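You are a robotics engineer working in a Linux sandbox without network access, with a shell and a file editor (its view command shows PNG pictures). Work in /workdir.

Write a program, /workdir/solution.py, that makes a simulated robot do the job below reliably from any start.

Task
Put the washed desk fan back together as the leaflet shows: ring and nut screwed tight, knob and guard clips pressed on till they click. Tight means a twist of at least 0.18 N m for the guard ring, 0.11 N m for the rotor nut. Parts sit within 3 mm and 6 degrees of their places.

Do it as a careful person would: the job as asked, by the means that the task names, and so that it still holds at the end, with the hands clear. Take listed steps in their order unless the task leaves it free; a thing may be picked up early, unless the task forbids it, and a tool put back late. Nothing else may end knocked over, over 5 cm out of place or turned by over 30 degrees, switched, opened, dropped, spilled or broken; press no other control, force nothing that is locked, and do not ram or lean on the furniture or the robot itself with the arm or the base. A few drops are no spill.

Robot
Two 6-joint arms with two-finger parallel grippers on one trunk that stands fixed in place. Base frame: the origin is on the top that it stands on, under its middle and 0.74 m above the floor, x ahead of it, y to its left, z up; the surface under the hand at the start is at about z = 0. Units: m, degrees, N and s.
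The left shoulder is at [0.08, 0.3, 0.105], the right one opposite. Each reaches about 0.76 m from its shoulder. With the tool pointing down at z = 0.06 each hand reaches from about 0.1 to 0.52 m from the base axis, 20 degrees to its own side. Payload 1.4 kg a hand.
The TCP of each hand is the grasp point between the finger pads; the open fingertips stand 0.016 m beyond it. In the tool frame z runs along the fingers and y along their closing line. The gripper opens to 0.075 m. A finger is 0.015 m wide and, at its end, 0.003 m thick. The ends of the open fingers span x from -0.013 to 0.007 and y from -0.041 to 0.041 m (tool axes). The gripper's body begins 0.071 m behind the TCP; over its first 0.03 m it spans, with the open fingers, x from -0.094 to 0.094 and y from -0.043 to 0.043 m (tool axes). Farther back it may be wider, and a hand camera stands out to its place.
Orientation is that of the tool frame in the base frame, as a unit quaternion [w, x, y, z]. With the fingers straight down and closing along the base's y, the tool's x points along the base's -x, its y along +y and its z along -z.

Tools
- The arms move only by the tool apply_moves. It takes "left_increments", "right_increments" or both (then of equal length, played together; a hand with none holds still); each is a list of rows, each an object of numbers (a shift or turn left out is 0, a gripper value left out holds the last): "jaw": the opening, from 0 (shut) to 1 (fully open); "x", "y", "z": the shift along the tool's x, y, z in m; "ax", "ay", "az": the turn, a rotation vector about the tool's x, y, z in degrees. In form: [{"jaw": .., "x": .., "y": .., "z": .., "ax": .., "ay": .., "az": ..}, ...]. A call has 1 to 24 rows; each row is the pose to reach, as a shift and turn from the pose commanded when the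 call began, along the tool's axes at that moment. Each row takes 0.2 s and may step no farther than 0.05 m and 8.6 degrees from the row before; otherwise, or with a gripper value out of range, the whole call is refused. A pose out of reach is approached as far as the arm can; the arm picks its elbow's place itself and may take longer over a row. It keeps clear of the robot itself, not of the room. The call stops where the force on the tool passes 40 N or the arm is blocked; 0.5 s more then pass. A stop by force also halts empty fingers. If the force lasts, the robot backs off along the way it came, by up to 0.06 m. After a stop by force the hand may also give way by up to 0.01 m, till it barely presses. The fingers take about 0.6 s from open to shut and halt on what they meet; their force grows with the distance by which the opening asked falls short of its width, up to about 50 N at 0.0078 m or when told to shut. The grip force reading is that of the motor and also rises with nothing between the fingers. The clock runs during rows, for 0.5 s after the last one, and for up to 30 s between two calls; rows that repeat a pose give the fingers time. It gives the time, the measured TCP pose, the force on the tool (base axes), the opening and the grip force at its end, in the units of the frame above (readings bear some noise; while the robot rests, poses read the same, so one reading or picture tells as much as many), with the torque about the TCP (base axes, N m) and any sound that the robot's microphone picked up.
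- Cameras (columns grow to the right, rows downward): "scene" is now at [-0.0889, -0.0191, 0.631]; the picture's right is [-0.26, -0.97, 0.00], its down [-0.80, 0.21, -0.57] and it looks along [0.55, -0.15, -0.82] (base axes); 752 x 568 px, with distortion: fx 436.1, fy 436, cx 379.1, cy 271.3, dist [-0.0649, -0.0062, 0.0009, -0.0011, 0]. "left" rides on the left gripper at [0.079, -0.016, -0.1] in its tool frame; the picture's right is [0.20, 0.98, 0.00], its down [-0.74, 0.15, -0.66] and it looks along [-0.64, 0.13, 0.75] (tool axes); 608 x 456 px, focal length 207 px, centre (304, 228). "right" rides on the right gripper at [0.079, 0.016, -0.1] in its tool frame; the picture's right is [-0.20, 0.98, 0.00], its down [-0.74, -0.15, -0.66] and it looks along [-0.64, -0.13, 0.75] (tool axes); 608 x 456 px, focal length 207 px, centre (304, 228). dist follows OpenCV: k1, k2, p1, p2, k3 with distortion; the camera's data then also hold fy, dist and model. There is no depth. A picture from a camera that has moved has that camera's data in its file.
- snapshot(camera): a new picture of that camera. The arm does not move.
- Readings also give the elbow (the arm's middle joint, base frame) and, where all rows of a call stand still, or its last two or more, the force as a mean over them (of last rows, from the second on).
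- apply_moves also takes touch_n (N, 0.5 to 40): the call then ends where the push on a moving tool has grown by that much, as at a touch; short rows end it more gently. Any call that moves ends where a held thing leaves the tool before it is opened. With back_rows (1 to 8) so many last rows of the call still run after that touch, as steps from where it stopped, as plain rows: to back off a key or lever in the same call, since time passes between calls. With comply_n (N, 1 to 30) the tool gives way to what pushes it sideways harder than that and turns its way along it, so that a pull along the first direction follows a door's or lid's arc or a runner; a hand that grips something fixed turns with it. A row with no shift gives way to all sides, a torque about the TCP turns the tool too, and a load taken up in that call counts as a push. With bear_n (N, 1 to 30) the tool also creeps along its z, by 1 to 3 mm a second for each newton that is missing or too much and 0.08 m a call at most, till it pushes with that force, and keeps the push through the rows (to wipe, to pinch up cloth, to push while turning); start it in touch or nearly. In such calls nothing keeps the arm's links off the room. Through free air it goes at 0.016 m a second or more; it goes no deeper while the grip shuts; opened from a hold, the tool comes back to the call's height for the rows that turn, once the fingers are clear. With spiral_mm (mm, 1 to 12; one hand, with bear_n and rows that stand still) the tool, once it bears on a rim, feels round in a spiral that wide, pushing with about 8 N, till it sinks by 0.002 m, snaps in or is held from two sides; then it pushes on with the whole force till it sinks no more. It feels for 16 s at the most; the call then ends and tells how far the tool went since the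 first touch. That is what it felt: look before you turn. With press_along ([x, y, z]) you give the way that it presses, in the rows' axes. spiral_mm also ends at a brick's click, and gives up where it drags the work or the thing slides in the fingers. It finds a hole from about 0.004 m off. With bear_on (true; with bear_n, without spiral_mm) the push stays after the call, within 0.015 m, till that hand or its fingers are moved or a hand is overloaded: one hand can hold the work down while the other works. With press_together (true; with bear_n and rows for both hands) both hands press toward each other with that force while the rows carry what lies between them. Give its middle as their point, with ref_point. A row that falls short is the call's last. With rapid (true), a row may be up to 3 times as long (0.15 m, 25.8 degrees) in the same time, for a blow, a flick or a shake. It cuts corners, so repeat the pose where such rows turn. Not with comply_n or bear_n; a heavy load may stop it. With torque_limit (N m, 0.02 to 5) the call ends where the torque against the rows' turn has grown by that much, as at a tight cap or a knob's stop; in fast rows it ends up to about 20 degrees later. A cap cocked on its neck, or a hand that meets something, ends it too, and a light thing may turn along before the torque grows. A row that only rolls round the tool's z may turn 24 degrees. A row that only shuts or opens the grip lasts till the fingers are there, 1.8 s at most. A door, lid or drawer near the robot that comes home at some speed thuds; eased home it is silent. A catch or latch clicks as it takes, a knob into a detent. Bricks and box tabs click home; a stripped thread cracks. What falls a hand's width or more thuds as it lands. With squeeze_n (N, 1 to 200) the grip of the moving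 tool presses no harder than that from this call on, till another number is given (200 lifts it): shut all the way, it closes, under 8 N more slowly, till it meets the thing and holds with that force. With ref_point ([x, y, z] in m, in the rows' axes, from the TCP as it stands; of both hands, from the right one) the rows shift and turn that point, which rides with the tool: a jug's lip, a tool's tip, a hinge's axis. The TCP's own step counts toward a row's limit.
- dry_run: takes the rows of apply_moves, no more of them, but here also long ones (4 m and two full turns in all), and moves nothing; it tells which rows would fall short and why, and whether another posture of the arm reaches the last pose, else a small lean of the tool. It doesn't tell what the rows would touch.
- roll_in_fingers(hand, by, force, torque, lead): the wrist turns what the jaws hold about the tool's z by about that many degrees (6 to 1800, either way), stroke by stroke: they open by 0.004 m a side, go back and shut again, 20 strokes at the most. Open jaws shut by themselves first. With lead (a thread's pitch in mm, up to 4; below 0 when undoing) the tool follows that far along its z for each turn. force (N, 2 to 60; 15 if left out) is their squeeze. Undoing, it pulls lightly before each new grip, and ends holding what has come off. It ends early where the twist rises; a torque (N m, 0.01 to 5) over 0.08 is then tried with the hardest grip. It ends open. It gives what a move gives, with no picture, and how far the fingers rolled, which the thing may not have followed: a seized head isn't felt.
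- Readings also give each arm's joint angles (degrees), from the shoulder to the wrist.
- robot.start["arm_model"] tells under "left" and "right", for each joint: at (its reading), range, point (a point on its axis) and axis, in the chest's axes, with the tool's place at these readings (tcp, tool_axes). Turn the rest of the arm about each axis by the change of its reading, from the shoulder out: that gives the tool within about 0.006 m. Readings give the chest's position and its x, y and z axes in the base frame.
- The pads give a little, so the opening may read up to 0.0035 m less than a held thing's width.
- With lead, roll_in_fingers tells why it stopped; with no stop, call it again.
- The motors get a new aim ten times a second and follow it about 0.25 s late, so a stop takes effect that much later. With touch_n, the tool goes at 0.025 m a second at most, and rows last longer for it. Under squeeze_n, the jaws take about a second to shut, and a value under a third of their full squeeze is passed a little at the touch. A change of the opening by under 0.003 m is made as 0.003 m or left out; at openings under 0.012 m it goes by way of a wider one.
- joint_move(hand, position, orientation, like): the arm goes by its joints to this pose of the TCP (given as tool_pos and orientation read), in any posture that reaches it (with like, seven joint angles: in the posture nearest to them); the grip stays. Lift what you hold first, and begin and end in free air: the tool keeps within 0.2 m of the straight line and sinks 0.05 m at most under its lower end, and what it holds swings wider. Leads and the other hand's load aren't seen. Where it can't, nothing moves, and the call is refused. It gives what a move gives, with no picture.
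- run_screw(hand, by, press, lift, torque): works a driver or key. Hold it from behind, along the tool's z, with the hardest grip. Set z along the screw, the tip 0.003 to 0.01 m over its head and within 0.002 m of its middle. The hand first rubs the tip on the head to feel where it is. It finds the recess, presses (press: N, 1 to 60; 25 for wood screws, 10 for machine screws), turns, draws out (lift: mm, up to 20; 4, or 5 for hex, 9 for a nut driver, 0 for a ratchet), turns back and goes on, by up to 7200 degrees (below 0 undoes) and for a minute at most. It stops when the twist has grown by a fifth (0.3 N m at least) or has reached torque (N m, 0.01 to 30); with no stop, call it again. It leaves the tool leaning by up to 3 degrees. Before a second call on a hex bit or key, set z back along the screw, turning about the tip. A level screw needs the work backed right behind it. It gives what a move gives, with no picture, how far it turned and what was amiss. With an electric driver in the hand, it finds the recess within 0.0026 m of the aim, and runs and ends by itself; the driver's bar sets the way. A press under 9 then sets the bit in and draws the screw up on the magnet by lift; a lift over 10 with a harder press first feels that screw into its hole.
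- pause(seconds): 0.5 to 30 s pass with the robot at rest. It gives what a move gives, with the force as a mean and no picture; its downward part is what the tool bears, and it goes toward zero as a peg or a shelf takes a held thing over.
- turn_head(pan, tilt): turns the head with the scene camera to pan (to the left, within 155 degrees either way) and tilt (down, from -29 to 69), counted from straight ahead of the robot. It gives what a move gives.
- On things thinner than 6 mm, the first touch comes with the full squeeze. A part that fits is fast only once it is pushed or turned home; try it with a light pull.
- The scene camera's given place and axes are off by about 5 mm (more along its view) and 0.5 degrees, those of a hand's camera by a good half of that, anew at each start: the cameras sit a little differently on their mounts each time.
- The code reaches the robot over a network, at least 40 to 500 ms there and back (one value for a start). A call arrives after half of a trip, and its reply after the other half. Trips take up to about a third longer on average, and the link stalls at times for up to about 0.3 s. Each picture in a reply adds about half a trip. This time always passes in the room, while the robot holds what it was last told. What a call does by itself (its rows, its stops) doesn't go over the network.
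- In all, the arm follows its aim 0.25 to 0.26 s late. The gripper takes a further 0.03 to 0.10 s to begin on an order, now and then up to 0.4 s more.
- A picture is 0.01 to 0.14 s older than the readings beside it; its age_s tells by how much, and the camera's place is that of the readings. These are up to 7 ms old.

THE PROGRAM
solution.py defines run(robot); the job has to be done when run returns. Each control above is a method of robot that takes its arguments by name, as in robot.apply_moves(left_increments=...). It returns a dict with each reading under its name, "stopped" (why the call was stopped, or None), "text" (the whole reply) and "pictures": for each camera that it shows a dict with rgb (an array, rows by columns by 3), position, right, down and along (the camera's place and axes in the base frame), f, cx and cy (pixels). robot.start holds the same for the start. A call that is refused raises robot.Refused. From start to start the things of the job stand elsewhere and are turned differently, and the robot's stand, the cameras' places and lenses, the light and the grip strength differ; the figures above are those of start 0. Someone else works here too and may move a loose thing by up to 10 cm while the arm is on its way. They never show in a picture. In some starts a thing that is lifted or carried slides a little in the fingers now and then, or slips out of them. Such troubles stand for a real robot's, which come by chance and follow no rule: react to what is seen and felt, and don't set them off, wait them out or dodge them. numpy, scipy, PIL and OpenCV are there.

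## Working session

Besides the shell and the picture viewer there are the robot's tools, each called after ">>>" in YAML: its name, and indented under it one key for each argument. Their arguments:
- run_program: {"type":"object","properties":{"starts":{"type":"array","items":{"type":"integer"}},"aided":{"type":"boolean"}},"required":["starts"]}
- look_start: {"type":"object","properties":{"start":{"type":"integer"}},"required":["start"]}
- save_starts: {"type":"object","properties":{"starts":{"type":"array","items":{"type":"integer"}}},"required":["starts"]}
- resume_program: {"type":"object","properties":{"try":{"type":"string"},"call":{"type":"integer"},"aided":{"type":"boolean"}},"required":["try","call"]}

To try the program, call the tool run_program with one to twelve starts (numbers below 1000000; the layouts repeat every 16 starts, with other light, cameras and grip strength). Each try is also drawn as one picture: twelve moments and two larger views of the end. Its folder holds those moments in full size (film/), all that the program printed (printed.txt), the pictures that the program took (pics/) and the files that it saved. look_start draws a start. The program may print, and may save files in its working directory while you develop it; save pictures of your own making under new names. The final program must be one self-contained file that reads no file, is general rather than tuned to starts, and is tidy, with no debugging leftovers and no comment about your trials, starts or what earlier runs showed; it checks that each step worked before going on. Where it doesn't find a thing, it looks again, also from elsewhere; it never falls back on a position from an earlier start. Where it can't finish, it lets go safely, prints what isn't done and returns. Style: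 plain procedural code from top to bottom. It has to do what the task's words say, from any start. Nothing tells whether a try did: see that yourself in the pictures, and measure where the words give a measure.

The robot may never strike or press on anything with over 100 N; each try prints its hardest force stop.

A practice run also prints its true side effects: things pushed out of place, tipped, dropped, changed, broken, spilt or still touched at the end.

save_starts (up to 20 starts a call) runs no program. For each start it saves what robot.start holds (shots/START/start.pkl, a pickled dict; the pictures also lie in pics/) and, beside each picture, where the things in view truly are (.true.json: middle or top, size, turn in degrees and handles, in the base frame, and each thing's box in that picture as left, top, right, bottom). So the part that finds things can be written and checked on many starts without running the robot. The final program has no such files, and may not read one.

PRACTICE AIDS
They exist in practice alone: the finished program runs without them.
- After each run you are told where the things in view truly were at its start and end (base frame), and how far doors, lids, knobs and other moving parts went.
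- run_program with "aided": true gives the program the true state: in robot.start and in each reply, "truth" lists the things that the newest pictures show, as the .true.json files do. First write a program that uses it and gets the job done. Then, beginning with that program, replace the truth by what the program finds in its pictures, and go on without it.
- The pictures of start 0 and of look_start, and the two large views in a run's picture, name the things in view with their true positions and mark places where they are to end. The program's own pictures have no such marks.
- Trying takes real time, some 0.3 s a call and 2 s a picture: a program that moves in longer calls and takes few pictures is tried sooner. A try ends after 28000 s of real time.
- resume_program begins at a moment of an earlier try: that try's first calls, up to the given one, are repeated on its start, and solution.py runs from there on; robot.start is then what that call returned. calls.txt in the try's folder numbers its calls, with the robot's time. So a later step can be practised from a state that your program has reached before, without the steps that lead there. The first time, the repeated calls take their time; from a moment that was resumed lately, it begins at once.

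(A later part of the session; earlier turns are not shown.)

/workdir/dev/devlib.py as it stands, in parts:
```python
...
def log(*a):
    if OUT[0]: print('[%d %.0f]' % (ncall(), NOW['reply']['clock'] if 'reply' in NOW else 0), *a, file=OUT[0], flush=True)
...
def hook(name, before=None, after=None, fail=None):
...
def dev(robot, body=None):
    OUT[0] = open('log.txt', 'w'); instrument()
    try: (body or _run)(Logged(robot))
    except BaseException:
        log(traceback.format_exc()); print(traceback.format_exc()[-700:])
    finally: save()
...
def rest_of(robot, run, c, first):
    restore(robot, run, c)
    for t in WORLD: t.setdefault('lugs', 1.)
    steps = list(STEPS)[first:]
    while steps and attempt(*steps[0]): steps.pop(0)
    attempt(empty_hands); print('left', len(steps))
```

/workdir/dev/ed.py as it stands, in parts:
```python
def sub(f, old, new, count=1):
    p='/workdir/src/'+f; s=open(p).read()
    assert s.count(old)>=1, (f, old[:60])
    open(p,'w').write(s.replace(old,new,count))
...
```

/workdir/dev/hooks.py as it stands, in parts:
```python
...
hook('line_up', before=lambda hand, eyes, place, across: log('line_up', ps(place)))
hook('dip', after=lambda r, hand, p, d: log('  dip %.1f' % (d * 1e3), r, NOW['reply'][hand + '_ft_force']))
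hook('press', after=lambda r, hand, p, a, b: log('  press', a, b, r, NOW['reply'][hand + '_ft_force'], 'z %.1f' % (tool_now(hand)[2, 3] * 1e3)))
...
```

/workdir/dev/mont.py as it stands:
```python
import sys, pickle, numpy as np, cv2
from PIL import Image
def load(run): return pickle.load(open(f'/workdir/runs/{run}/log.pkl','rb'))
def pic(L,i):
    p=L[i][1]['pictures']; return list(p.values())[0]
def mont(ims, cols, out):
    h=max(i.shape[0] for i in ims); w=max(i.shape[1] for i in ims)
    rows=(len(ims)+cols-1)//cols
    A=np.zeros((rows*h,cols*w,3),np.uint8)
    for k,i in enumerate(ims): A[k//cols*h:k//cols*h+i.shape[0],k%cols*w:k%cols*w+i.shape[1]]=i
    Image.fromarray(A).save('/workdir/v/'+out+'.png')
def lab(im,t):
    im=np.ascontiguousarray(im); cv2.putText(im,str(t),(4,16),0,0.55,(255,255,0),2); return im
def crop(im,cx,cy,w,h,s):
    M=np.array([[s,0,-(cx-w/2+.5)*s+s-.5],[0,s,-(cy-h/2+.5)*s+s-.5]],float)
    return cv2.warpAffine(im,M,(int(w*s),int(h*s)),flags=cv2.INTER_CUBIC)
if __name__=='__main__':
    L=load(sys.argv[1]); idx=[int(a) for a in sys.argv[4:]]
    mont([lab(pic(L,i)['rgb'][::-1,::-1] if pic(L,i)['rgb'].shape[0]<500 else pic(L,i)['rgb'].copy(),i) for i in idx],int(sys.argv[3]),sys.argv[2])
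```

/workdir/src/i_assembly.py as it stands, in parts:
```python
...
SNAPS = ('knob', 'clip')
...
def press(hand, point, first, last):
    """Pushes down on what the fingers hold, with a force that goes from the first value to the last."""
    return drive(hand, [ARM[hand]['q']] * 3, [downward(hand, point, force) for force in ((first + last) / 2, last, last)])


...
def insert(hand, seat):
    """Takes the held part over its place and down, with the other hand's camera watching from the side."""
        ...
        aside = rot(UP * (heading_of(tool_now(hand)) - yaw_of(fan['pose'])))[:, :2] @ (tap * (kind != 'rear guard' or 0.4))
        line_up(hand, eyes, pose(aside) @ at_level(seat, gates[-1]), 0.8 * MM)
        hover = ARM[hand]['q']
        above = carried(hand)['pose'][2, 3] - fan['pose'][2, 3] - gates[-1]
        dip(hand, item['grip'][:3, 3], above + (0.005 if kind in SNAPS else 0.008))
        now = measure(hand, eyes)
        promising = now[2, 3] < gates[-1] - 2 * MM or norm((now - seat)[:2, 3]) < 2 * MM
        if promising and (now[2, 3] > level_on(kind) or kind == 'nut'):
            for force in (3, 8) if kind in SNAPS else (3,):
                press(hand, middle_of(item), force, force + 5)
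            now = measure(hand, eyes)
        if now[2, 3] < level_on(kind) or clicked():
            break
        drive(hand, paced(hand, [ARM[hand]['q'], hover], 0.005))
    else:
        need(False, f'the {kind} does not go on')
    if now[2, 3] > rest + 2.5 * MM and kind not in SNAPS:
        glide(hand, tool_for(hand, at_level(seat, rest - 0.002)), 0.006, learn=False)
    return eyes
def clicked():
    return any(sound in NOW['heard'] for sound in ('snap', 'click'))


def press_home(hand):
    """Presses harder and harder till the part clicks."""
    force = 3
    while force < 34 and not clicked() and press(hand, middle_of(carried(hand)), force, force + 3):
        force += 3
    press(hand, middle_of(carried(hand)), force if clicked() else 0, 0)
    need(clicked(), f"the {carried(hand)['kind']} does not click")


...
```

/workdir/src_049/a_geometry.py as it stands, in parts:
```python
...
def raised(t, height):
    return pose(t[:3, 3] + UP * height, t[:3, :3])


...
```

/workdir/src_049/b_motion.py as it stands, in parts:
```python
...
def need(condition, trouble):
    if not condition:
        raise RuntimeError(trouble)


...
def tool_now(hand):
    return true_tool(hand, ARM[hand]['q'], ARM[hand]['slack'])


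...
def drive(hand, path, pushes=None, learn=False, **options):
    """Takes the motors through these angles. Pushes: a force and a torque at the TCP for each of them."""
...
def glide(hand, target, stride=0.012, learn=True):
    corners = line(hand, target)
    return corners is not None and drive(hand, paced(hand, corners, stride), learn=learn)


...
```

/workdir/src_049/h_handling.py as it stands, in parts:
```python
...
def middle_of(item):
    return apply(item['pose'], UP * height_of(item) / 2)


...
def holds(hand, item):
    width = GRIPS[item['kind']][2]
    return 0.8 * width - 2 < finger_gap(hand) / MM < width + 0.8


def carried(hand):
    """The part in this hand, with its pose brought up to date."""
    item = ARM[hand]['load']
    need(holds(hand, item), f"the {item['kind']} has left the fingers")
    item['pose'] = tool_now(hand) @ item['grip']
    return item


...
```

```bash
cd /workdir && cat dev/see.py | head -40; python dev/see.py 049_186 3 500 d673 d675 d682 2>&1 | tail -3
```

```text
# see.py RUN cols size items...   item: d<k> = overlay of fit k (all its views), r<k> = the same without marks, or call[,cx,cy,w] of a shot
import sys; sys.path.insert(0,'/workdir/dev')
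from devlib import *
import mont
from PIL import Image
def overlay(view, things, others=(), size=500, pad=14, span=3, box=None, marks=True, zoom=True):
    S=blockers(view,list(things)+list(others)); TR=[traces(view,t,S) for t in things]; TR=[t for t in TR if len(t['points'])]
    if not TR: return cv2.resize(view['rgb'][::-1,::-1],(size,size*3//4))
    P=np.vstack([t['pixels'] for t in (TR[:1] if zoom else TR)]); lo,hi=P.min(0)-pad,P.max(0)+pad; c=(lo+hi)/2; w=max((hi-lo).max()*(1.5 if zoom and len(TR)>1 else 1),70)
    s=size/w; M=np.array([[s,0,size/2-c[0]*s],[0,s,size/2-c[1]*s]])
    if view['name']!='scene': M=np.array([[-s,0,size/2+c[0]*s],[0,-s,size/2+c[1]*s]])
    im=cv2.warpAffine(view['rgb'],M,(size,size),flags=cv2.INTER_CUBIC)
    for t in TR if marks else []:
        off,cl=find_edges(view,t,span)
        for p,n,o,c_ in zip(t['pixels'],t['normals'],off,cl):
            a=M@[*p,1]; b=M@[*(p+n*o),1]
            if c_>0.15: cv2.line(im,tuple((a*16).astype(int)),tuple((b*16).astype(int)),(255,0,255),1,cv2.LINE_AA,4)
            cv2.circle(im,tuple((a*16).astype(int)),18,(0,0,255) if c_>0.15 else (255,0,0),-1,cv2.LINE_AA,4)
    return im
def folder(run): return glob.glob(f'/workdir/runs/{run}*')[0] if '_' not in run else '/workdir/runs/'+run.replace('_','_start')
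def load(run):
    a,h,S,D,R=pickle.load(open(folder(run)+'/shots.pkl','rb')); [x.setdefault('barred',[]) for x in a.values()]; ARM.update(a); STAND.update(h)
    F=sorted(glob.glob(folder(run)+'/pics/*.png'),key=lambda f:int(os.path.basename(f).split('_')[0]))
    n=[c for c,name,_ in R if name=='snapshot']; FILES[run]=dict(zip(n,F[len(F)-len(n):])); return S,D,R
FILES={}
def with_rgb(run,v):
    return dict(v,rgb=np.array(Image.open(FILES[run][v['i']]).convert('RGB')))
if __name__=='__main__':
    run=sys.argv[1]; S,D,R=load(run); size=int(sys.argv[3]); ims=[]
    for a in sys.argv[4:]:
        if a[0] in 'drw':
            vs,t,o=D[int(a[1:])]
            for v in vs: ims.append(mont.lab(overlay(with_rgb(run,v),t,o,size,marks=a[0]!='r',zoom=a[0]!='w'),f"{a} #{v['i']} {v['name']} %.2f"%t[0].get('fits',0)))
        else:
            k,*c=a.split(','); v=with_rgb(run,S[int(k)]); im=v['rgb'] if v['name']=='scene' else v['rgb'][::-1,::-1]
            if c: im=mont.crop(np.ascontiguousarray(im),int(c[0]),int(c[1]),int(c[2]),int(c[2]),size/int(c[2]))
            else: im=cv2.resize(im,(size,size*3//4),interpolation=cv2.INTER_AREA)
            ims.append(mont.lab(im,k))
    mont.mont(ims,int(sys.argv[2]),'a')
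```

View /workdir/v/a.png

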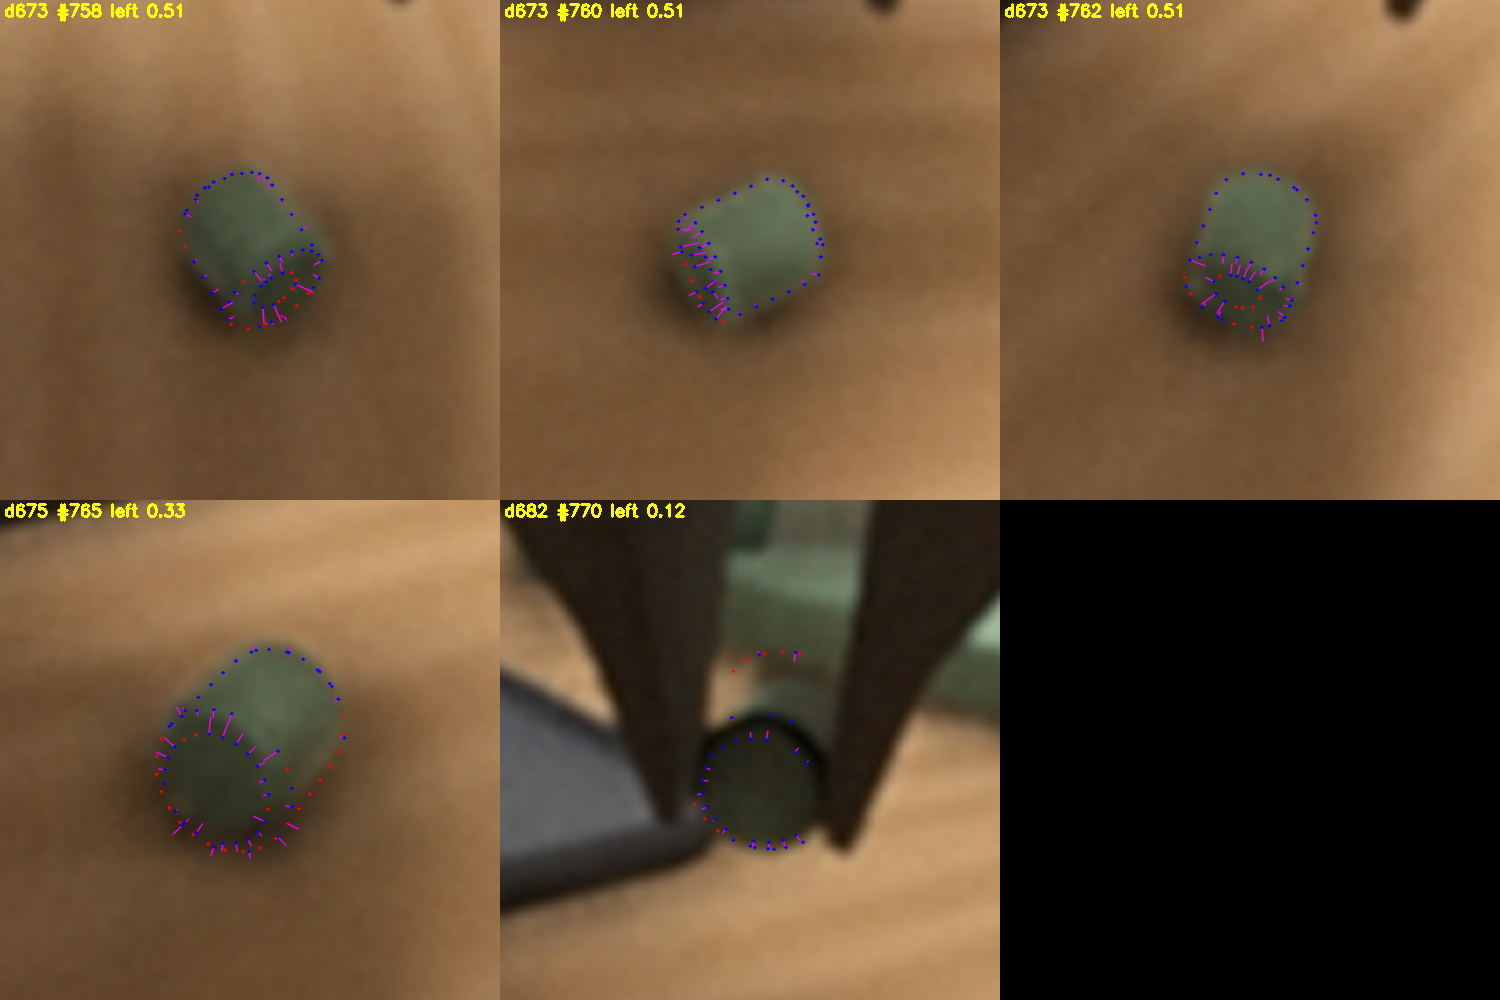

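```bash
cd /workdir && cat dev/ed.py && python - <<'EOF'
import sys; sys.path.insert(0,'dev')
from ed import *
sub('i_assembly.py', '''            for force in (3, 8) if kind in SNAPS else (3,):
                press(hand, middle_of(item), force, force + 5)
''', '''            for forces in ((3, 8), (8, 13), (13, 4)) if kind in SNAPS else ((3, 8),):
                press(hand, middle_of(item), *forces)
''')
sub('i_assembly.py', '''def press_home(hand):
    """Presses harder and harder till the part clicks."""
''', '''def holds_fast(hand):
    """Tries with a light pull whether the part in the fingers is fast."""
    q, start = ARM[hand]['q'], tool_now(hand)
    pulled = glide(hand, raised(start, 0.006), 0.004, learn=False)
    risen = tool_now(hand)[2, 3] - start[2, 3]
    drive(hand, [q] * 3)
    return pulled and risen < 0.003 and holds(hand, ARM[hand]['load'])


def press_home(hand, again):
    """Presses harder and harder till the part clicks. A click can go unheard, so a part that is pressed again, with
    a fresh grip, may also prove itself by a pull."""
''')
sub('i_assembly.py', '''    need(clicked(), f"the {carried(hand)['kind']} does not click")''', '''    need(clicked() or again and holds_fast(hand), f"the {carried(hand)['kind']} does not click")''')
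sub('i_assembly.py', '''        press_home(hand)
''', '''        press_home(hand, again=not eyes)
''')
EOF
cat >> dev/hooks.py <<'EOF'
_Z = [0]
def _hf(r, hand): log('  holds_fast', r, 'risen max', _Z[0])
hook('holds_fast', after=_hf)
EOF
cat > solution.py <<'EOF'
import sys; sys.path.insert(0, '/workdir/dev')
import devlib
from devlib import *
def pull(hand, tag):
    q, start = ARM[hand]['q'], tool_now(hand)
    pulled = glide(hand, raised(start, 0.006), 0.004, learn=False)
    risen = tool_now(hand)[2, 3] - start[2, 3]
    f = NOW['reply'][hand + '_ft_force']
    drive(hand, [q] * 3)
    print(tag, pulled, 'risen %.1f' % (risen * 1e3), f, 'back %.1f' % ((tool_now(hand)[2, 3] - start[2, 3]) * 1e3), repr(NOW['heard']))
def body(robot):
    ph = devlib.press_home
    def both(hand, again):
        press(hand, middle_of(carried(hand)), 3, 9); press(hand, middle_of(carried(hand)), 9, 0)
        pull(hand, 'before')
        ph(hand, again)
        pull(hand, 'after')
    devlib.press_home = both
    rest_of(robot, '049_start187', 656, 10)
def run(robot): devlib.dev(robot, body)
EOF
python dev/lint.py | grep -v "unused local"
```

```text
def sub(f, old, new, count=1):
    p='/workdir/src/'+f; s=open(p).read()
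    assert s.count(old)>=1, (f, old[:60])
    open(p,'w').write(s.replace(old,new,count))
def between(f, start, end, new):
    p='/workdir/src/'+f; s=open(p).read()
    i=s.index(start); j=s.index(end,i) if end else len(s)
    open(p,'w').write(s[:i]+new+s[j:])
unused {'blade'}
twice set()
2298 lines; longest 140
```

>>> resume_program:
  try: "049_start187"
  call: 656
  aided: true

```text
start 187: the program ran to its end; ended at 1582 s after 181 calls; force stops 0; side effects: none; picture: runs/051_start187/film.png
truly, at the start (base frame, m): desk fan body middle [0.394, -0.112, 0.084], turned 72.0 degrees; rear guard middle [0.383, 0.27, 0.036], turned -85.0 degrees; fan rotor middle [0.304, -0.379, 0.02], turned -55.0 degrees; front guard middle [0.447, -0.532, 0.029], turned -90.0 degrees; speed knob middle [0.509, 0.153, 0.013], turned -125.0 degrees; guard ring middle [0.483, 0.068, 0.011], turned -39.0 degrees; rotor nut middle [0.442, 0.137, 0.015], turned 177.0 degrees; guard clip middle [0.237, 0.274, 0.013], turned 167.0 degrees; guard clip middle [0.384, 0.156, 0.013], turned -125.0 degrees; guard clip middle [0.214, -0.502, 0.008], turned -4.0 degrees; guard clip middle [0.318, -0.553, 0.013], turned 32.0 degrees; left fan tray middle [0.374, 0.185, 0.006], turned -86.0 degrees; right fan tray middle [0.385, -0.465, 0.006], turned -90.0 degrees; daisy t-shirt middle [0.332, 0.487, 0.044], its own corners (two of the hem, then the upper outer ends) [[0.34, 0.393, 0.003], [0.314, 0.497, 0.002], [0.461, 0.406, 0.012], [0.273, 0.418, 0.001]], the middle of its top edge [0.364, 0.597, 0.005], 12% lying open; desk fan leaflet middle [0.647, -0.145, 0.133], turned -90.0 degrees
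truly, at the end (base frame, m): desk fan body middle [0.287, -0.079, 0.084], turned 82.0 degrees; rear guard middle [0.253, -0.074, 0.136], turned -98.0 degrees; fan rotor middle [0.253, -0.074, 0.141], turned -9.0 degrees; front guard middle [0.253, -0.074, 0.177], turned -8.0 degrees; guard ring middle [0.253, -0.074, 0.115], turned -89.0 degrees; rotor nut middle [0.253, -0.074, 0.166], turned 137.0 degrees; guard clip middle [0.193, 0.007, 0.165], turned 177.0 degrees; guard clip middle [0.314, -0.155, 0.165], turned -29.0 degrees; guard clip middle [0.173, -0.135, 0.165], turned 38.0 degrees; guard clip middle [0.334, -0.013, 0.165], turned 123.0 degrees; daisy t-shirt middle [0.332, 0.487, 0.044], its own corners (two of the hem, then the upper outer ends) [[0.34, 0.393, 0.003], [0.314, 0.497, 0.002], [0.461, 0.406, 0.012], [0.273, 0.418, 0.001]], the middle of its top edge [0.364, 0.597, 0.005], 12% lying open; right fan tray middle [0.385, -0.465, 0.006], turned -90.0 degrees; left fan tray middle [0.374, 0.185, 0.006], turned -86.0 degrees
before True risen 3.3 [-0.2, -1.0, -2.4] back 1.3 ''
after True risen 0.3 [1.3, 0.0, -4.9] back -0.0 ' snap'
before True risen 5.2 [-2.6, -2.8, -2.3] back 0.9 ''
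after True risen 0.8 [-2.6, -2.1, -5.2] back 0.5 ' snap'
before True risen 6.2 [-2.1, 1.3, -1.1] back 3.5 ''
after True risen 0.1 [-0.5, 0.7, -4.4] back -0.0 ' snap'
left 0
```

```bash
cd /workdir && sed -i 's/return pulled and risen < 0.003 and/return pulled and risen < 0.002 and/' src/i_assembly.py && cat src/a_geometry.py src/c_cameras.py
```

```text
"""Puts the washed desk fan back together in the order of its leaflet."""
import math

import cv2
import numpy as np
from scipy import ndimage, sparse
from scipy.linalg import block_diag
from scipy.sparse.csgraph import connected_components
from scipy.spatial import ConvexHull
from scipy.spatial.transform import Rotation

HANDS = ('left', 'right')
UP = np.array([0., 0., 1.])
MM = 0.001
DEG = math.pi / 180
FULL_GAP = 0.075
NOW = {}    # the robot, its newest readings and what it has heard
ARM = {}    # per hand: joint model, calibration, command, load
WORLD = []  # the fan's body and its loose parts, where they were last seen
FITTED = []  # the parts that are on the body
FLOOR = dict(heaps=np.zeros((0, 4)), rims=np.zeros((0, 4)), back=0.5, side=dict(left=0.49, right=0.49))    # the table
STAND = dict(pose=np.eye(4), head=np.eye(4))    # the robot's stand on the table; the head camera's mount


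# ---------------------------------------------------------------- geometry
# A pose is a 4 x 4 matrix. Angles are in radians unless a name says otherwise.

def skew(v):
    return np.array([[0, -v[2], v[1]], [v[2], 0, -v[0]], [-v[1], v[0], 0]], float)


def rot(v):
    angle = math.sqrt(v[0] * v[0] + v[1] * v[1] + v[2] * v[2])
    k = skew(v)
    if angle < 1e-9:
        return np.eye(3) + k
    return np.eye(3) + math.sin(angle) / angle * k + (1 - math.cos(angle)) / angle ** 2 * k @ k


def rotvec(r):
    v = np.array([r[2, 1] - r[1, 2], r[0, 2] - r[2, 0], r[1, 0] - r[0, 1]]) / 2
    sin, cos = math.sqrt(v @ v), (r[0, 0] + r[1, 1] + r[2, 2] - 1) / 2
    if cos < -0.95:
        return Rotation.from_matrix(r).as_rotvec()
    return v if sin < 1e-9 else v * math.atan2(sin, cos) / sin


def pose(position=(0, 0, 0), rotation=None):
    t = np.eye(4)
    t[:3, 3] = position
    if rotation is not None:
        t[:3, :3] = rotation
    return t


def upright(position, yaw=0.):
    return pose(position, rot(UP * yaw))


def inv(t):
    return pose(-t[:3, :3].T @ t[:3, 3], t[:3, :3].T)


def apply(t, points):
    return np.asarray(points, float) @ t[:3, :3].T + t[:3, 3]


def nudged(t, step):
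    """The pose shifted by step[:3] and turned about its own origin by step[3:]."""
    return pose(t[:3, 3] + step[:3], rot(step[3:]) @ t[:3, :3])


def raised(t, height):
    return pose(t[:3, 3] + UP * height, t[:3, :3])


def gap(a, b):
    """The step that takes pose a to pose b."""
    return np.concatenate([b[:3, 3] - a[:3, 3], rotvec(b[:3, :3] @ a[:3, :3].T)])


def norm(v):
    return float(np.linalg.norm(v))


def wrap(angle, period=2 * math.pi):
    return (angle + period / 2) % period - period / 2


def yaw_of(t):
    return math.atan2(t[1, 0] - t[0, 1], t[0, 0] + t[1, 1])


def lean_of(t):
    return math.acos(max(-1., min(1., t[2, 2])))


def orthonormal(columns):
    u, _, vt = np.linalg.svd(np.array(columns, float).T)
    return u @ vt


def hand_axes(heading, tilt):
    """Tool axes with a level closing line, the fingers leaning from straight down toward the heading."""
    return rot(UP * heading) @ rot([0, -tilt, 0]) @ np.diag([-1., 1., -1.])


def heading_of(tool):
    return math.atan2(-tool[0, 1], tool[1, 1])


def tilt_of(tool):
    return math.atan2(-tool[2, 0], -tool[2, 2])


# -------------------------------------------------------------- kinematics
# The joint readings come from the motors. The links stand off them by an offset that is
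# calibrated at each start, and bend a little under load.

JOINTS = [0, 1, 3, 4, 5, 6]
BEND = np.array([0.04, 0.04, 0.07, 0.12, 0.6, 0.3]) * DEG    # per N m
PLAY = np.array([0.1, 0., 0., 0.03, 0.06, 0.03]) * DEG
WRIST = (-0.044, 0, -0.17)                                   # in the tool frame
KEEP_OFF = np.array([[95, 122] + 6 * [72], [132, 82] + 6 * [74]]) * MM    # palm and camera, from foot, shoulder and upper arm


def set_up_arm(hand, start):
    model = start['arm_model'][hand]
    chest = np.array(start['chest position'])
    axes = np.array(model['axis'])[JOINTS]
    arm = ARM[hand] = dict(
        at=np.radians(model['at'])[JOINTS], range=np.radians(model['range'])[JOINTS],
        point=np.array(model['point'])[JOINTS] + chest, axis=axes / np.linalg.norm(axes, axis=1)[:, None],
        tool=pose(model['tcp'] + chest, orthonormal(model['tool_axes'])),
        offset=np.zeros(6), shift=np.zeros(3), mount=np.eye(4), slack=np.zeros(6), load=None, barred=[],
        sag=np.array([0., -0.15, 0.1, -0.1, 0., 0.]) * DEG, drag=np.array([0.22, 0.5, 0.27, 0.33, 0.32, 0.27]) * DEG)
    arm['k'] = np.array([skew(a) for a in arm['axis']])
    arm['kk'] = arm['k'] @ arm['k']
    arm['camera'] = inv(arm['tool']) @ given_pose(start['pictures'][hand])
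    arm['aim'] = arm['q'] = arm['at'].copy()


def given_pose(picture):
    return pose(picture['position'], orthonormal([picture['right'], picture['down'], picture['along']]))


def chain(hand, q):
    """Tool pose, joint points and joint axes for these link angles."""
    arm = ARM[hand]
    d = (q - arm['at'])[:, None, None]
    turns = np.eye(3) + np.sin(d) * arm['k'] + (1 - np.cos(d)) * arm['kk']
    r, t = np.eye(3), np.zeros(3)
    points, axes = np.empty((6, 3)), np.empty((6, 3))
    for i in range(6):
        points[i], axes[i] = r @ arm['point'][i] + t, r @ arm['axis'][i]
        r = r @ turns[i]
        t = points[i] - r @ arm['point'][i]
    return pose(t, r) @ arm['tool'], points, axes


def levers(point, points, axes):
    """Jacobian of a frame at this point."""
    d, a = (point - points).T, axes.T
    return np.array([a[1] * d[2] - a[2] * d[1], a[2] * d[0] - a[0] * d[2], a[0] * d[1] - a[1] * d[0], *a])


def jacobian(hand, q):
    tool, points, axes = chain(hand, q)
    return levers(tool[:3, 3], points, axes)


def weight_torques(tool, points, axes):
    centres = np.array([points[0], (points[1] + points[2]) / 2, (points[2] + points[3]) / 2, points[4], points[5],
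                        apply(tool, [-0.035, 0, -0.095])])
    weights = 9.8 * np.array([0, 1.2, 0.9, 0.45, 0.4, 0.6])
    beyond = np.cumsum((weights[:, None] * centres)[::-1], 0)[::-1] - np.cumsum(weights[::-1])[::-1, None] * points
    return axes[:, 1] * beyond[:, 0] - axes[:, 0] * beyond[:, 1]


def link_angles(hand, q, slack=0.):
    return q + ARM[hand]['offset'] + BEND * weight_torques(*chain(hand, q)) + slack


def footing(hand):
    return STAND['pose'] @ pose(ARM[hand]['shift'])


def true_tool(hand, q, slack=0.):
    return footing(hand) @ chain(hand, link_angles(hand, q, slack))[0]


def solve_chain(hand, target, q):
    for _ in range(25):
        tool, points, axes = chain(hand, q)
        error = gap(tool, target)
        if np.abs(error).max() < 2e-5:
            return q
        j = levers(tool[:3, 3], points, axes)
        step = np.linalg.solve(j.T @ j + 1e-5 * np.eye(6), j.T @ error)
        q = q + step * min(1., 0.5 / np.abs(step).max())
    return None


def motor_angles(hand, target, near=None):
    """Motor angles that truly bring the tool to this pose, or None."""
    arm = ARM[hand]
    target = inv(footing(hand)) @ target
    if near is None:
        near = np.array([bearing(hand, target[:3, 3]) * arm['axis'][0, 2], 0.35, 1.4, 1., math.pi / 2, 0.])
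    links = solve_chain(hand, target, near)
    if links is None:
        return None
    return 2 * (links - arm['offset']) + arm['offset'] - link_angles(hand, links - arm['offset'])


def margin(hand, q):
    """How far the joints are from their ends and from postures that the robot refused, the arm from its full stretch,
    the wrist from the first axis, and the palm and the camera from their own arm. A millimetre counts as 0.5 to 0.7 degrees."""
    if q is None:
        return -1.
    arm, (tool, points, _) = ARM[hand], chain(hand, q)
    wrist, *bulges = apply(tool, [WRIST, (-0.018, 0, -0.072), (0.075, 0, -0.117)])
    own = np.vstack([points[0] * [1, 1, 0.4], np.linspace(points[1], points[2], 7)])
    apart = np.linalg.norm(np.array(bulges)[:, None] - own, axis=2) - KEEP_OFF
    stretch = min(q[2] - 18 * DEG, 0.55 * (q[2] - 14 * DEG) ** 2)
    return float(min((q - arm['range'][:, 0]).min(), (arm['range'][:, 1] - q).min(), stretch,
                     12 * min(apart.min(), reach(hand, wrist) - 0.06), *[norm(q - bad) - 6 * DEG for bad in arm['barred']]))


def bearing(hand, point):
    d = np.asarray(point)[:2] - ARM[hand]['point'][0, :2]
    return math.atan2(d[1], d[0])


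def reach(hand, point):
    return norm(np.asarray(point)[:2] - ARM[hand]['point'][0, :2])


def around(hand, angle, radius, height):
    return np.append(ARM[hand]['point'][0, :2] + radius * np.array([math.cos(angle), math.sin(angle)]), height)


# ----------------------------------------------------------------- cameras

def make_view(name, picture):
    view = dict(name=name, rgb=picture['rgb'], given=given_pose(picture), clock=NOW['reply']['clock'],
                f=np.array([picture['f'], picture.get('fy', picture['f'])]),
                centre=np.array([picture['cx'], picture['cy']]), dist=np.array(picture.get('dist', np.zeros(5))),
                arms={h: (ARM[h]['q'].copy(), ARM[h]['slack'].copy(), NOW['reply'][h + '_finger_gap']) for h in HANDS})
    view['pose'] = modelled_pose(view)
    return view


def look(name):
    return make_view(name, call('snapshot', camera=name)['pictures'][name])


def modelled_pose(view):
    """Where the camera truly was, by the calibration."""
    name = view['name']
    if name == 'scene':
        return STAND['pose'] @ view['given'] @ STAND['head']
    q, slack, _ = view['arms'][name]
    return true_tool(name, q, slack) @ ARM[name]['camera'] @ ARM[name]['mount']


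def to_pixels(view, local):
    """Pixels of points given in the camera's frame."""
    xy = local[..., :2] / np.maximum(local[..., 2:], 1e-3)
    if view['name'] == 'scene':
        k1, k2, p1, p2, k3 = view['dist']
        x, y = xy[..., 0], xy[..., 1]
        r2 = np.minimum(x * x + y * y, 2.)
        scale = 1 + r2 * (k1 + r2 * (k2 + r2 * k3))
        xy = np.stack([x * scale + 2 * p1 * x * y + p2 * (r2 + 2 * x * x),
                       y * scale + p1 * (r2 + 2 * y * y) + 2 * p2 * x * y], -1)
    return xy * view['f'] + view['centre'] - 0.5


def project(view, points):
    return to_pixels(view, apply(inv(view['pose']), points))


def sample(image, pixels):
    pixels = np.asarray(pixels, np.float32)
    return cv2.remap(image, pixels[..., 0], pixels[..., 1], cv2.INTER_LINEAR, borderMode=cv2.BORDER_REPLICATE)


def inside(view, pixels, border=2):
    height, width = view['rgb'].shape[:2]
    return np.all((pixels > border) & (pixels < np.array([width, height]) - 1 - border), -1)


# ------------------------------------------------------------- calibration
# Marks on the room, seen from several postures, give the joint offsets and the camera mounts.

def find_marks(view):
    """Finds features in the picture as turned to face straight ahead, where they look alike from all postures."""
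    facing = orthonormal([[0, -1, 0], [-0.34, 0, -0.94], [0.94, 0, -0.34]])
    focal, centre = (420., [500, 60]) if view['name'] == 'scene' else (300., [560, 330])
    turn = view['pose'][:3, :3].T @ facing
    grid = np.stack([*np.meshgrid(np.arange(1120.), np.arange(800.)), np.ones((800, 1120))], -1)
    grid[..., :2] = (grid[..., :2] - centre) / focal
    local = grid @ turn.T
    pixels = to_pixels(view, local).astype(np.float32)
    grey = cv2.cvtColor(view['rgb'], cv2.COLOR_RGB2GRAY)
    free = np.ones_like(grey)
    if view['name'] != 'scene':
        free[175:] = cv2.erode(np.uint8(cv2.blur(grey, (7, 7)) > 0.5 * np.median(grey)), np.ones((13, 13)))[175:]
        free[275:, 125:485] = 0
    mask = np.uint8(inside(view, pixels, 4) & (local[..., 2] > 0.3 * np.linalg.norm(local, axis=-1))) * sample(free, pixels)
    turned = cv2.remap(grey, pixels[..., 0], pixels[..., 1], cv2.INTER_CUBIC)
    sift = cv2.SIFT_create(1500, contrastThreshold=0.025, enable_precise_upscale=True)
    points, view['looks'] = sift.detectAndCompute(turned, mask)
    local = np.array([[(k.pt[0] - centre[0]) / focal, (k.pt[1] - centre[1]) / focal, 1] for k in points]).reshape(-1, 3) @ turn.T
    view['marks'] = local[:, :2] / local[:, 2:]
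    view['matches'] = {}


def match_marks(a, b):
    if min(len(a['marks']), len(b['marks'])) < 20:
        return np.zeros((0, 2), int)
    pairs = np.array([(m.queryIdx, m.trainIdx) for m, n in cv2.BFMatcher().knnMatch(a['looks'], b['looks'], k=2)
                      if m.distance < 0.72 * n.distance], int).reshape(-1, 2)
    if len(pairs) < 15:
        return pairs[:0]
    _, fits = cv2.findEssentialMat(a['marks'][pairs[:, 0]], b['marks'][pairs[:, 1]], np.eye(3), cv2.RANSAC, 0.999, 0.005)
    return pairs[fits.ravel() > 0] if fits is not None and fits.sum() >= 15 else pairs[:0]


def mark_tracks(views):
    """For each sighting of a mark that three or more views share: the view, the mark and where it was seen."""
    first = np.cumsum([0] + [len(v['marks']) for v in views])
    links = []
    for i, a in enumerate(views):
        nearest = sorted(range(i), key=lambda k: norm(gap(a['pose'], views[k]['pose']) * ([1] * 3 + [0.1] * 3)))
        for k in nearest[:6] + nearest[6::3]:
            if k not in a['matches']:
                a['matches'][k] = match_marks(a, views[k])
        links += [pairs + [first[i], first[k]] for k, pairs in a['matches'].items()]
    links = np.vstack(links)
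    _, mark = connected_components(sparse.coo_matrix((np.ones(len(links)), links.T), (first[-1],) * 2), directed=False)
    seer = np.repeat(np.arange(len(views)), np.diff(first))
    count = np.bincount(mark)
    keep = ((count >= 3) & (np.bincount(np.unique(np.c_[mark, seer], axis=0)[:, 0]) >= 0.85 * count))[mark]
    return seer[keep], np.unique(mark[keep], return_inverse=True)[1], np.vstack([v['marks'] for v in views])[keep]


def sum_by(index, values, count):
    picker = sparse.csr_matrix((np.ones(len(index)), (index, np.arange(len(index)))), (count, len(index)))
    return (picker @ values.reshape(len(index), -1)).reshape(count, *values.shape[1:])


def calibration_values():
    mount = lambda t: gap(np.eye(4), t)
    return np.concatenate([np.concatenate([mount(ARM[h]['mount']), ARM[h]['offset'], ARM[h]['shift']]) for h in HANDS]
                          + [mount(STAND['head'])])


def set_calibration(values):
    for hand, v in zip(HANDS, values[:30].reshape(2, 15)):
        ARM[hand].update(mount=nudged(np.eye(4), v[:6]), offset=v[6:12], shift=v[12:])
    STAND['head'] = nudged(np.eye(4), values[30:])


def calibration_levers(view):
    """How the view's modelled pose changes with each calibration value."""
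    j = np.zeros((6, 36))
    first = 30 if view['name'] == 'scene' else 15 * HANDS.index(view['name'])
    t = modelled_pose(view)
    j[:3, first:first + 3] = j[3:, first + 3:first + 6] = t[:3, :3]
    if view['name'] != 'scene':
        _, points, axes = chain(view['name'], link_angles(view['name'], view['arms'][view['name']][0]))
        j[:, first + 6:first + 12] = levers(t[:3, 3], apply(footing(view['name']), points), axes)
        j[:3, first + 12:first + 15] = np.eye(3)
    return j


def calibrate(views):
    """Bundle adjustment of marks, views and calibration. Returns how many sightings fit in each view."""
    for view in views:
        if 'marks' not in view:
            find_marks(view)
    seer, mark, seen = mark_tracks(views)
    n_views, n_marks = len(views), mark.max() + 1
    poses = np.array([modelled_pose(v) for v in views])
    focal = np.array([v['f'][0] for v in views])[seer, None]
    d = np.einsum('nij,nj->ni', poses[seer, :3, :3], np.c_[seen, np.ones(len(seen))])
    across = np.eye(3) - d[:, :, None] * d[:, None] / (d * d).sum(1)[:, None, None]
    guess = poses[seer, :3, 3] + 0.5 * d
    marks = np.linalg.solve(sum_by(mark, across + 0.002 * np.eye(3), n_marks),
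                            sum_by(mark, across @ poses[seer, :3, 3:] + 0.002 * guess[..., None], n_marks))[..., 0]
    doubt = np.array(2 * ([3 * MM] * 3 + [0.25 * DEG] * 3 + [4 * DEG] * 6 + [8 * MM, 4 * MM, 1.5 * MM])
                     + [5 * MM] * 3 + [0.5 * DEG] * 3)
    wobble = np.array([0.35 * MM] * 3 + [0.07 * DEG] * 3)
    for turn in range(22):
        arms = marks[mark] - poses[seer, :3, 3]
        local = np.einsum('nji,nj->ni', poses[seer, :3, :3], arms)
        depth = np.maximum(local[:, 2:], 0.02)
        miss = (seen - local[:, :2] / depth) * focal
        size, scale = np.linalg.norm(miss, axis=1), max(0.4, 25 * 0.7 ** turn)
        weight = ((local[:, 2] > 0.04) * (size < max(3., 20 * scale)) / (1 + (size / scale) ** 2) / scale ** 2)[:, None, None]
        lens = np.concatenate([np.broadcast_to(np.eye(2), (len(seen), 2, 2)), (-local[:, :2] / depth)[..., None]], 2)
        by_mark = lens * (focal / depth)[..., None] @ poses[seer, :3, :3].transpose(0, 2, 1)
        by_view = np.concatenate([-by_mark, np.cross(by_mark, arms[:, None])], 2)
        mark_t, view_t = weight * by_mark.transpose(0, 2, 1), weight * by_view.transpose(0, 2, 1)
        spread = np.linalg.inv(sum_by(mark, mark_t @ by_mark, n_marks) + 30 * np.eye(3))
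        pull = sum_by(mark, mark_t @ miss[..., None], n_marks)
        ties = sum_by(mark * n_views + seer, view_t @ by_mark, n_marks * n_views).reshape(n_marks, -1, 3)
        h, g = np.zeros((6 * n_views + 36,) * 2), np.zeros(6 * n_views + 36)
        h[:-36, :-36] -= np.tensordot(ties @ spread, ties, ([0, 2], [0, 2]))
        g[:-36] = sum_by(seer, view_t @ miss[..., None], n_views).ravel() - (ties @ spread @ pull).sum(0).ravel()
        for k, block in enumerate(sum_by(seer, view_t @ by_view, n_views)):
            h[6 * k:6 * k + 6, 6 * k:6 * k + 6] += block
            j = np.zeros((6, len(g)))
            j[:, 6 * k:6 * k + 6], j[:, -36:] = np.eye(6), -calibration_levers(views[k])
            j /= wobble[:, None]
            h += j.T @ j
            g += j.T @ (gap(poses[k], modelled_pose(views[k])) / wobble)
        h[-36:, -36:] += np.diag(doubt ** -2.)
        g[-36:] -= calibration_values() / doubt ** 2
        step = np.linalg.solve(h, g)
        marks += (spread @ (pull - ties.transpose(0, 2, 1) @ step[:-36, None]))[..., 0]
        poses = np.array([nudged(t, s) for t, s in zip(poses, step[:-36].reshape(-1, 6))])
        set_calibration(calibration_values() + step[-36:])
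    for view, t in zip(views, poses):
        view['pose'] = t
    return np.bincount(seer, size < 1., n_views)
```

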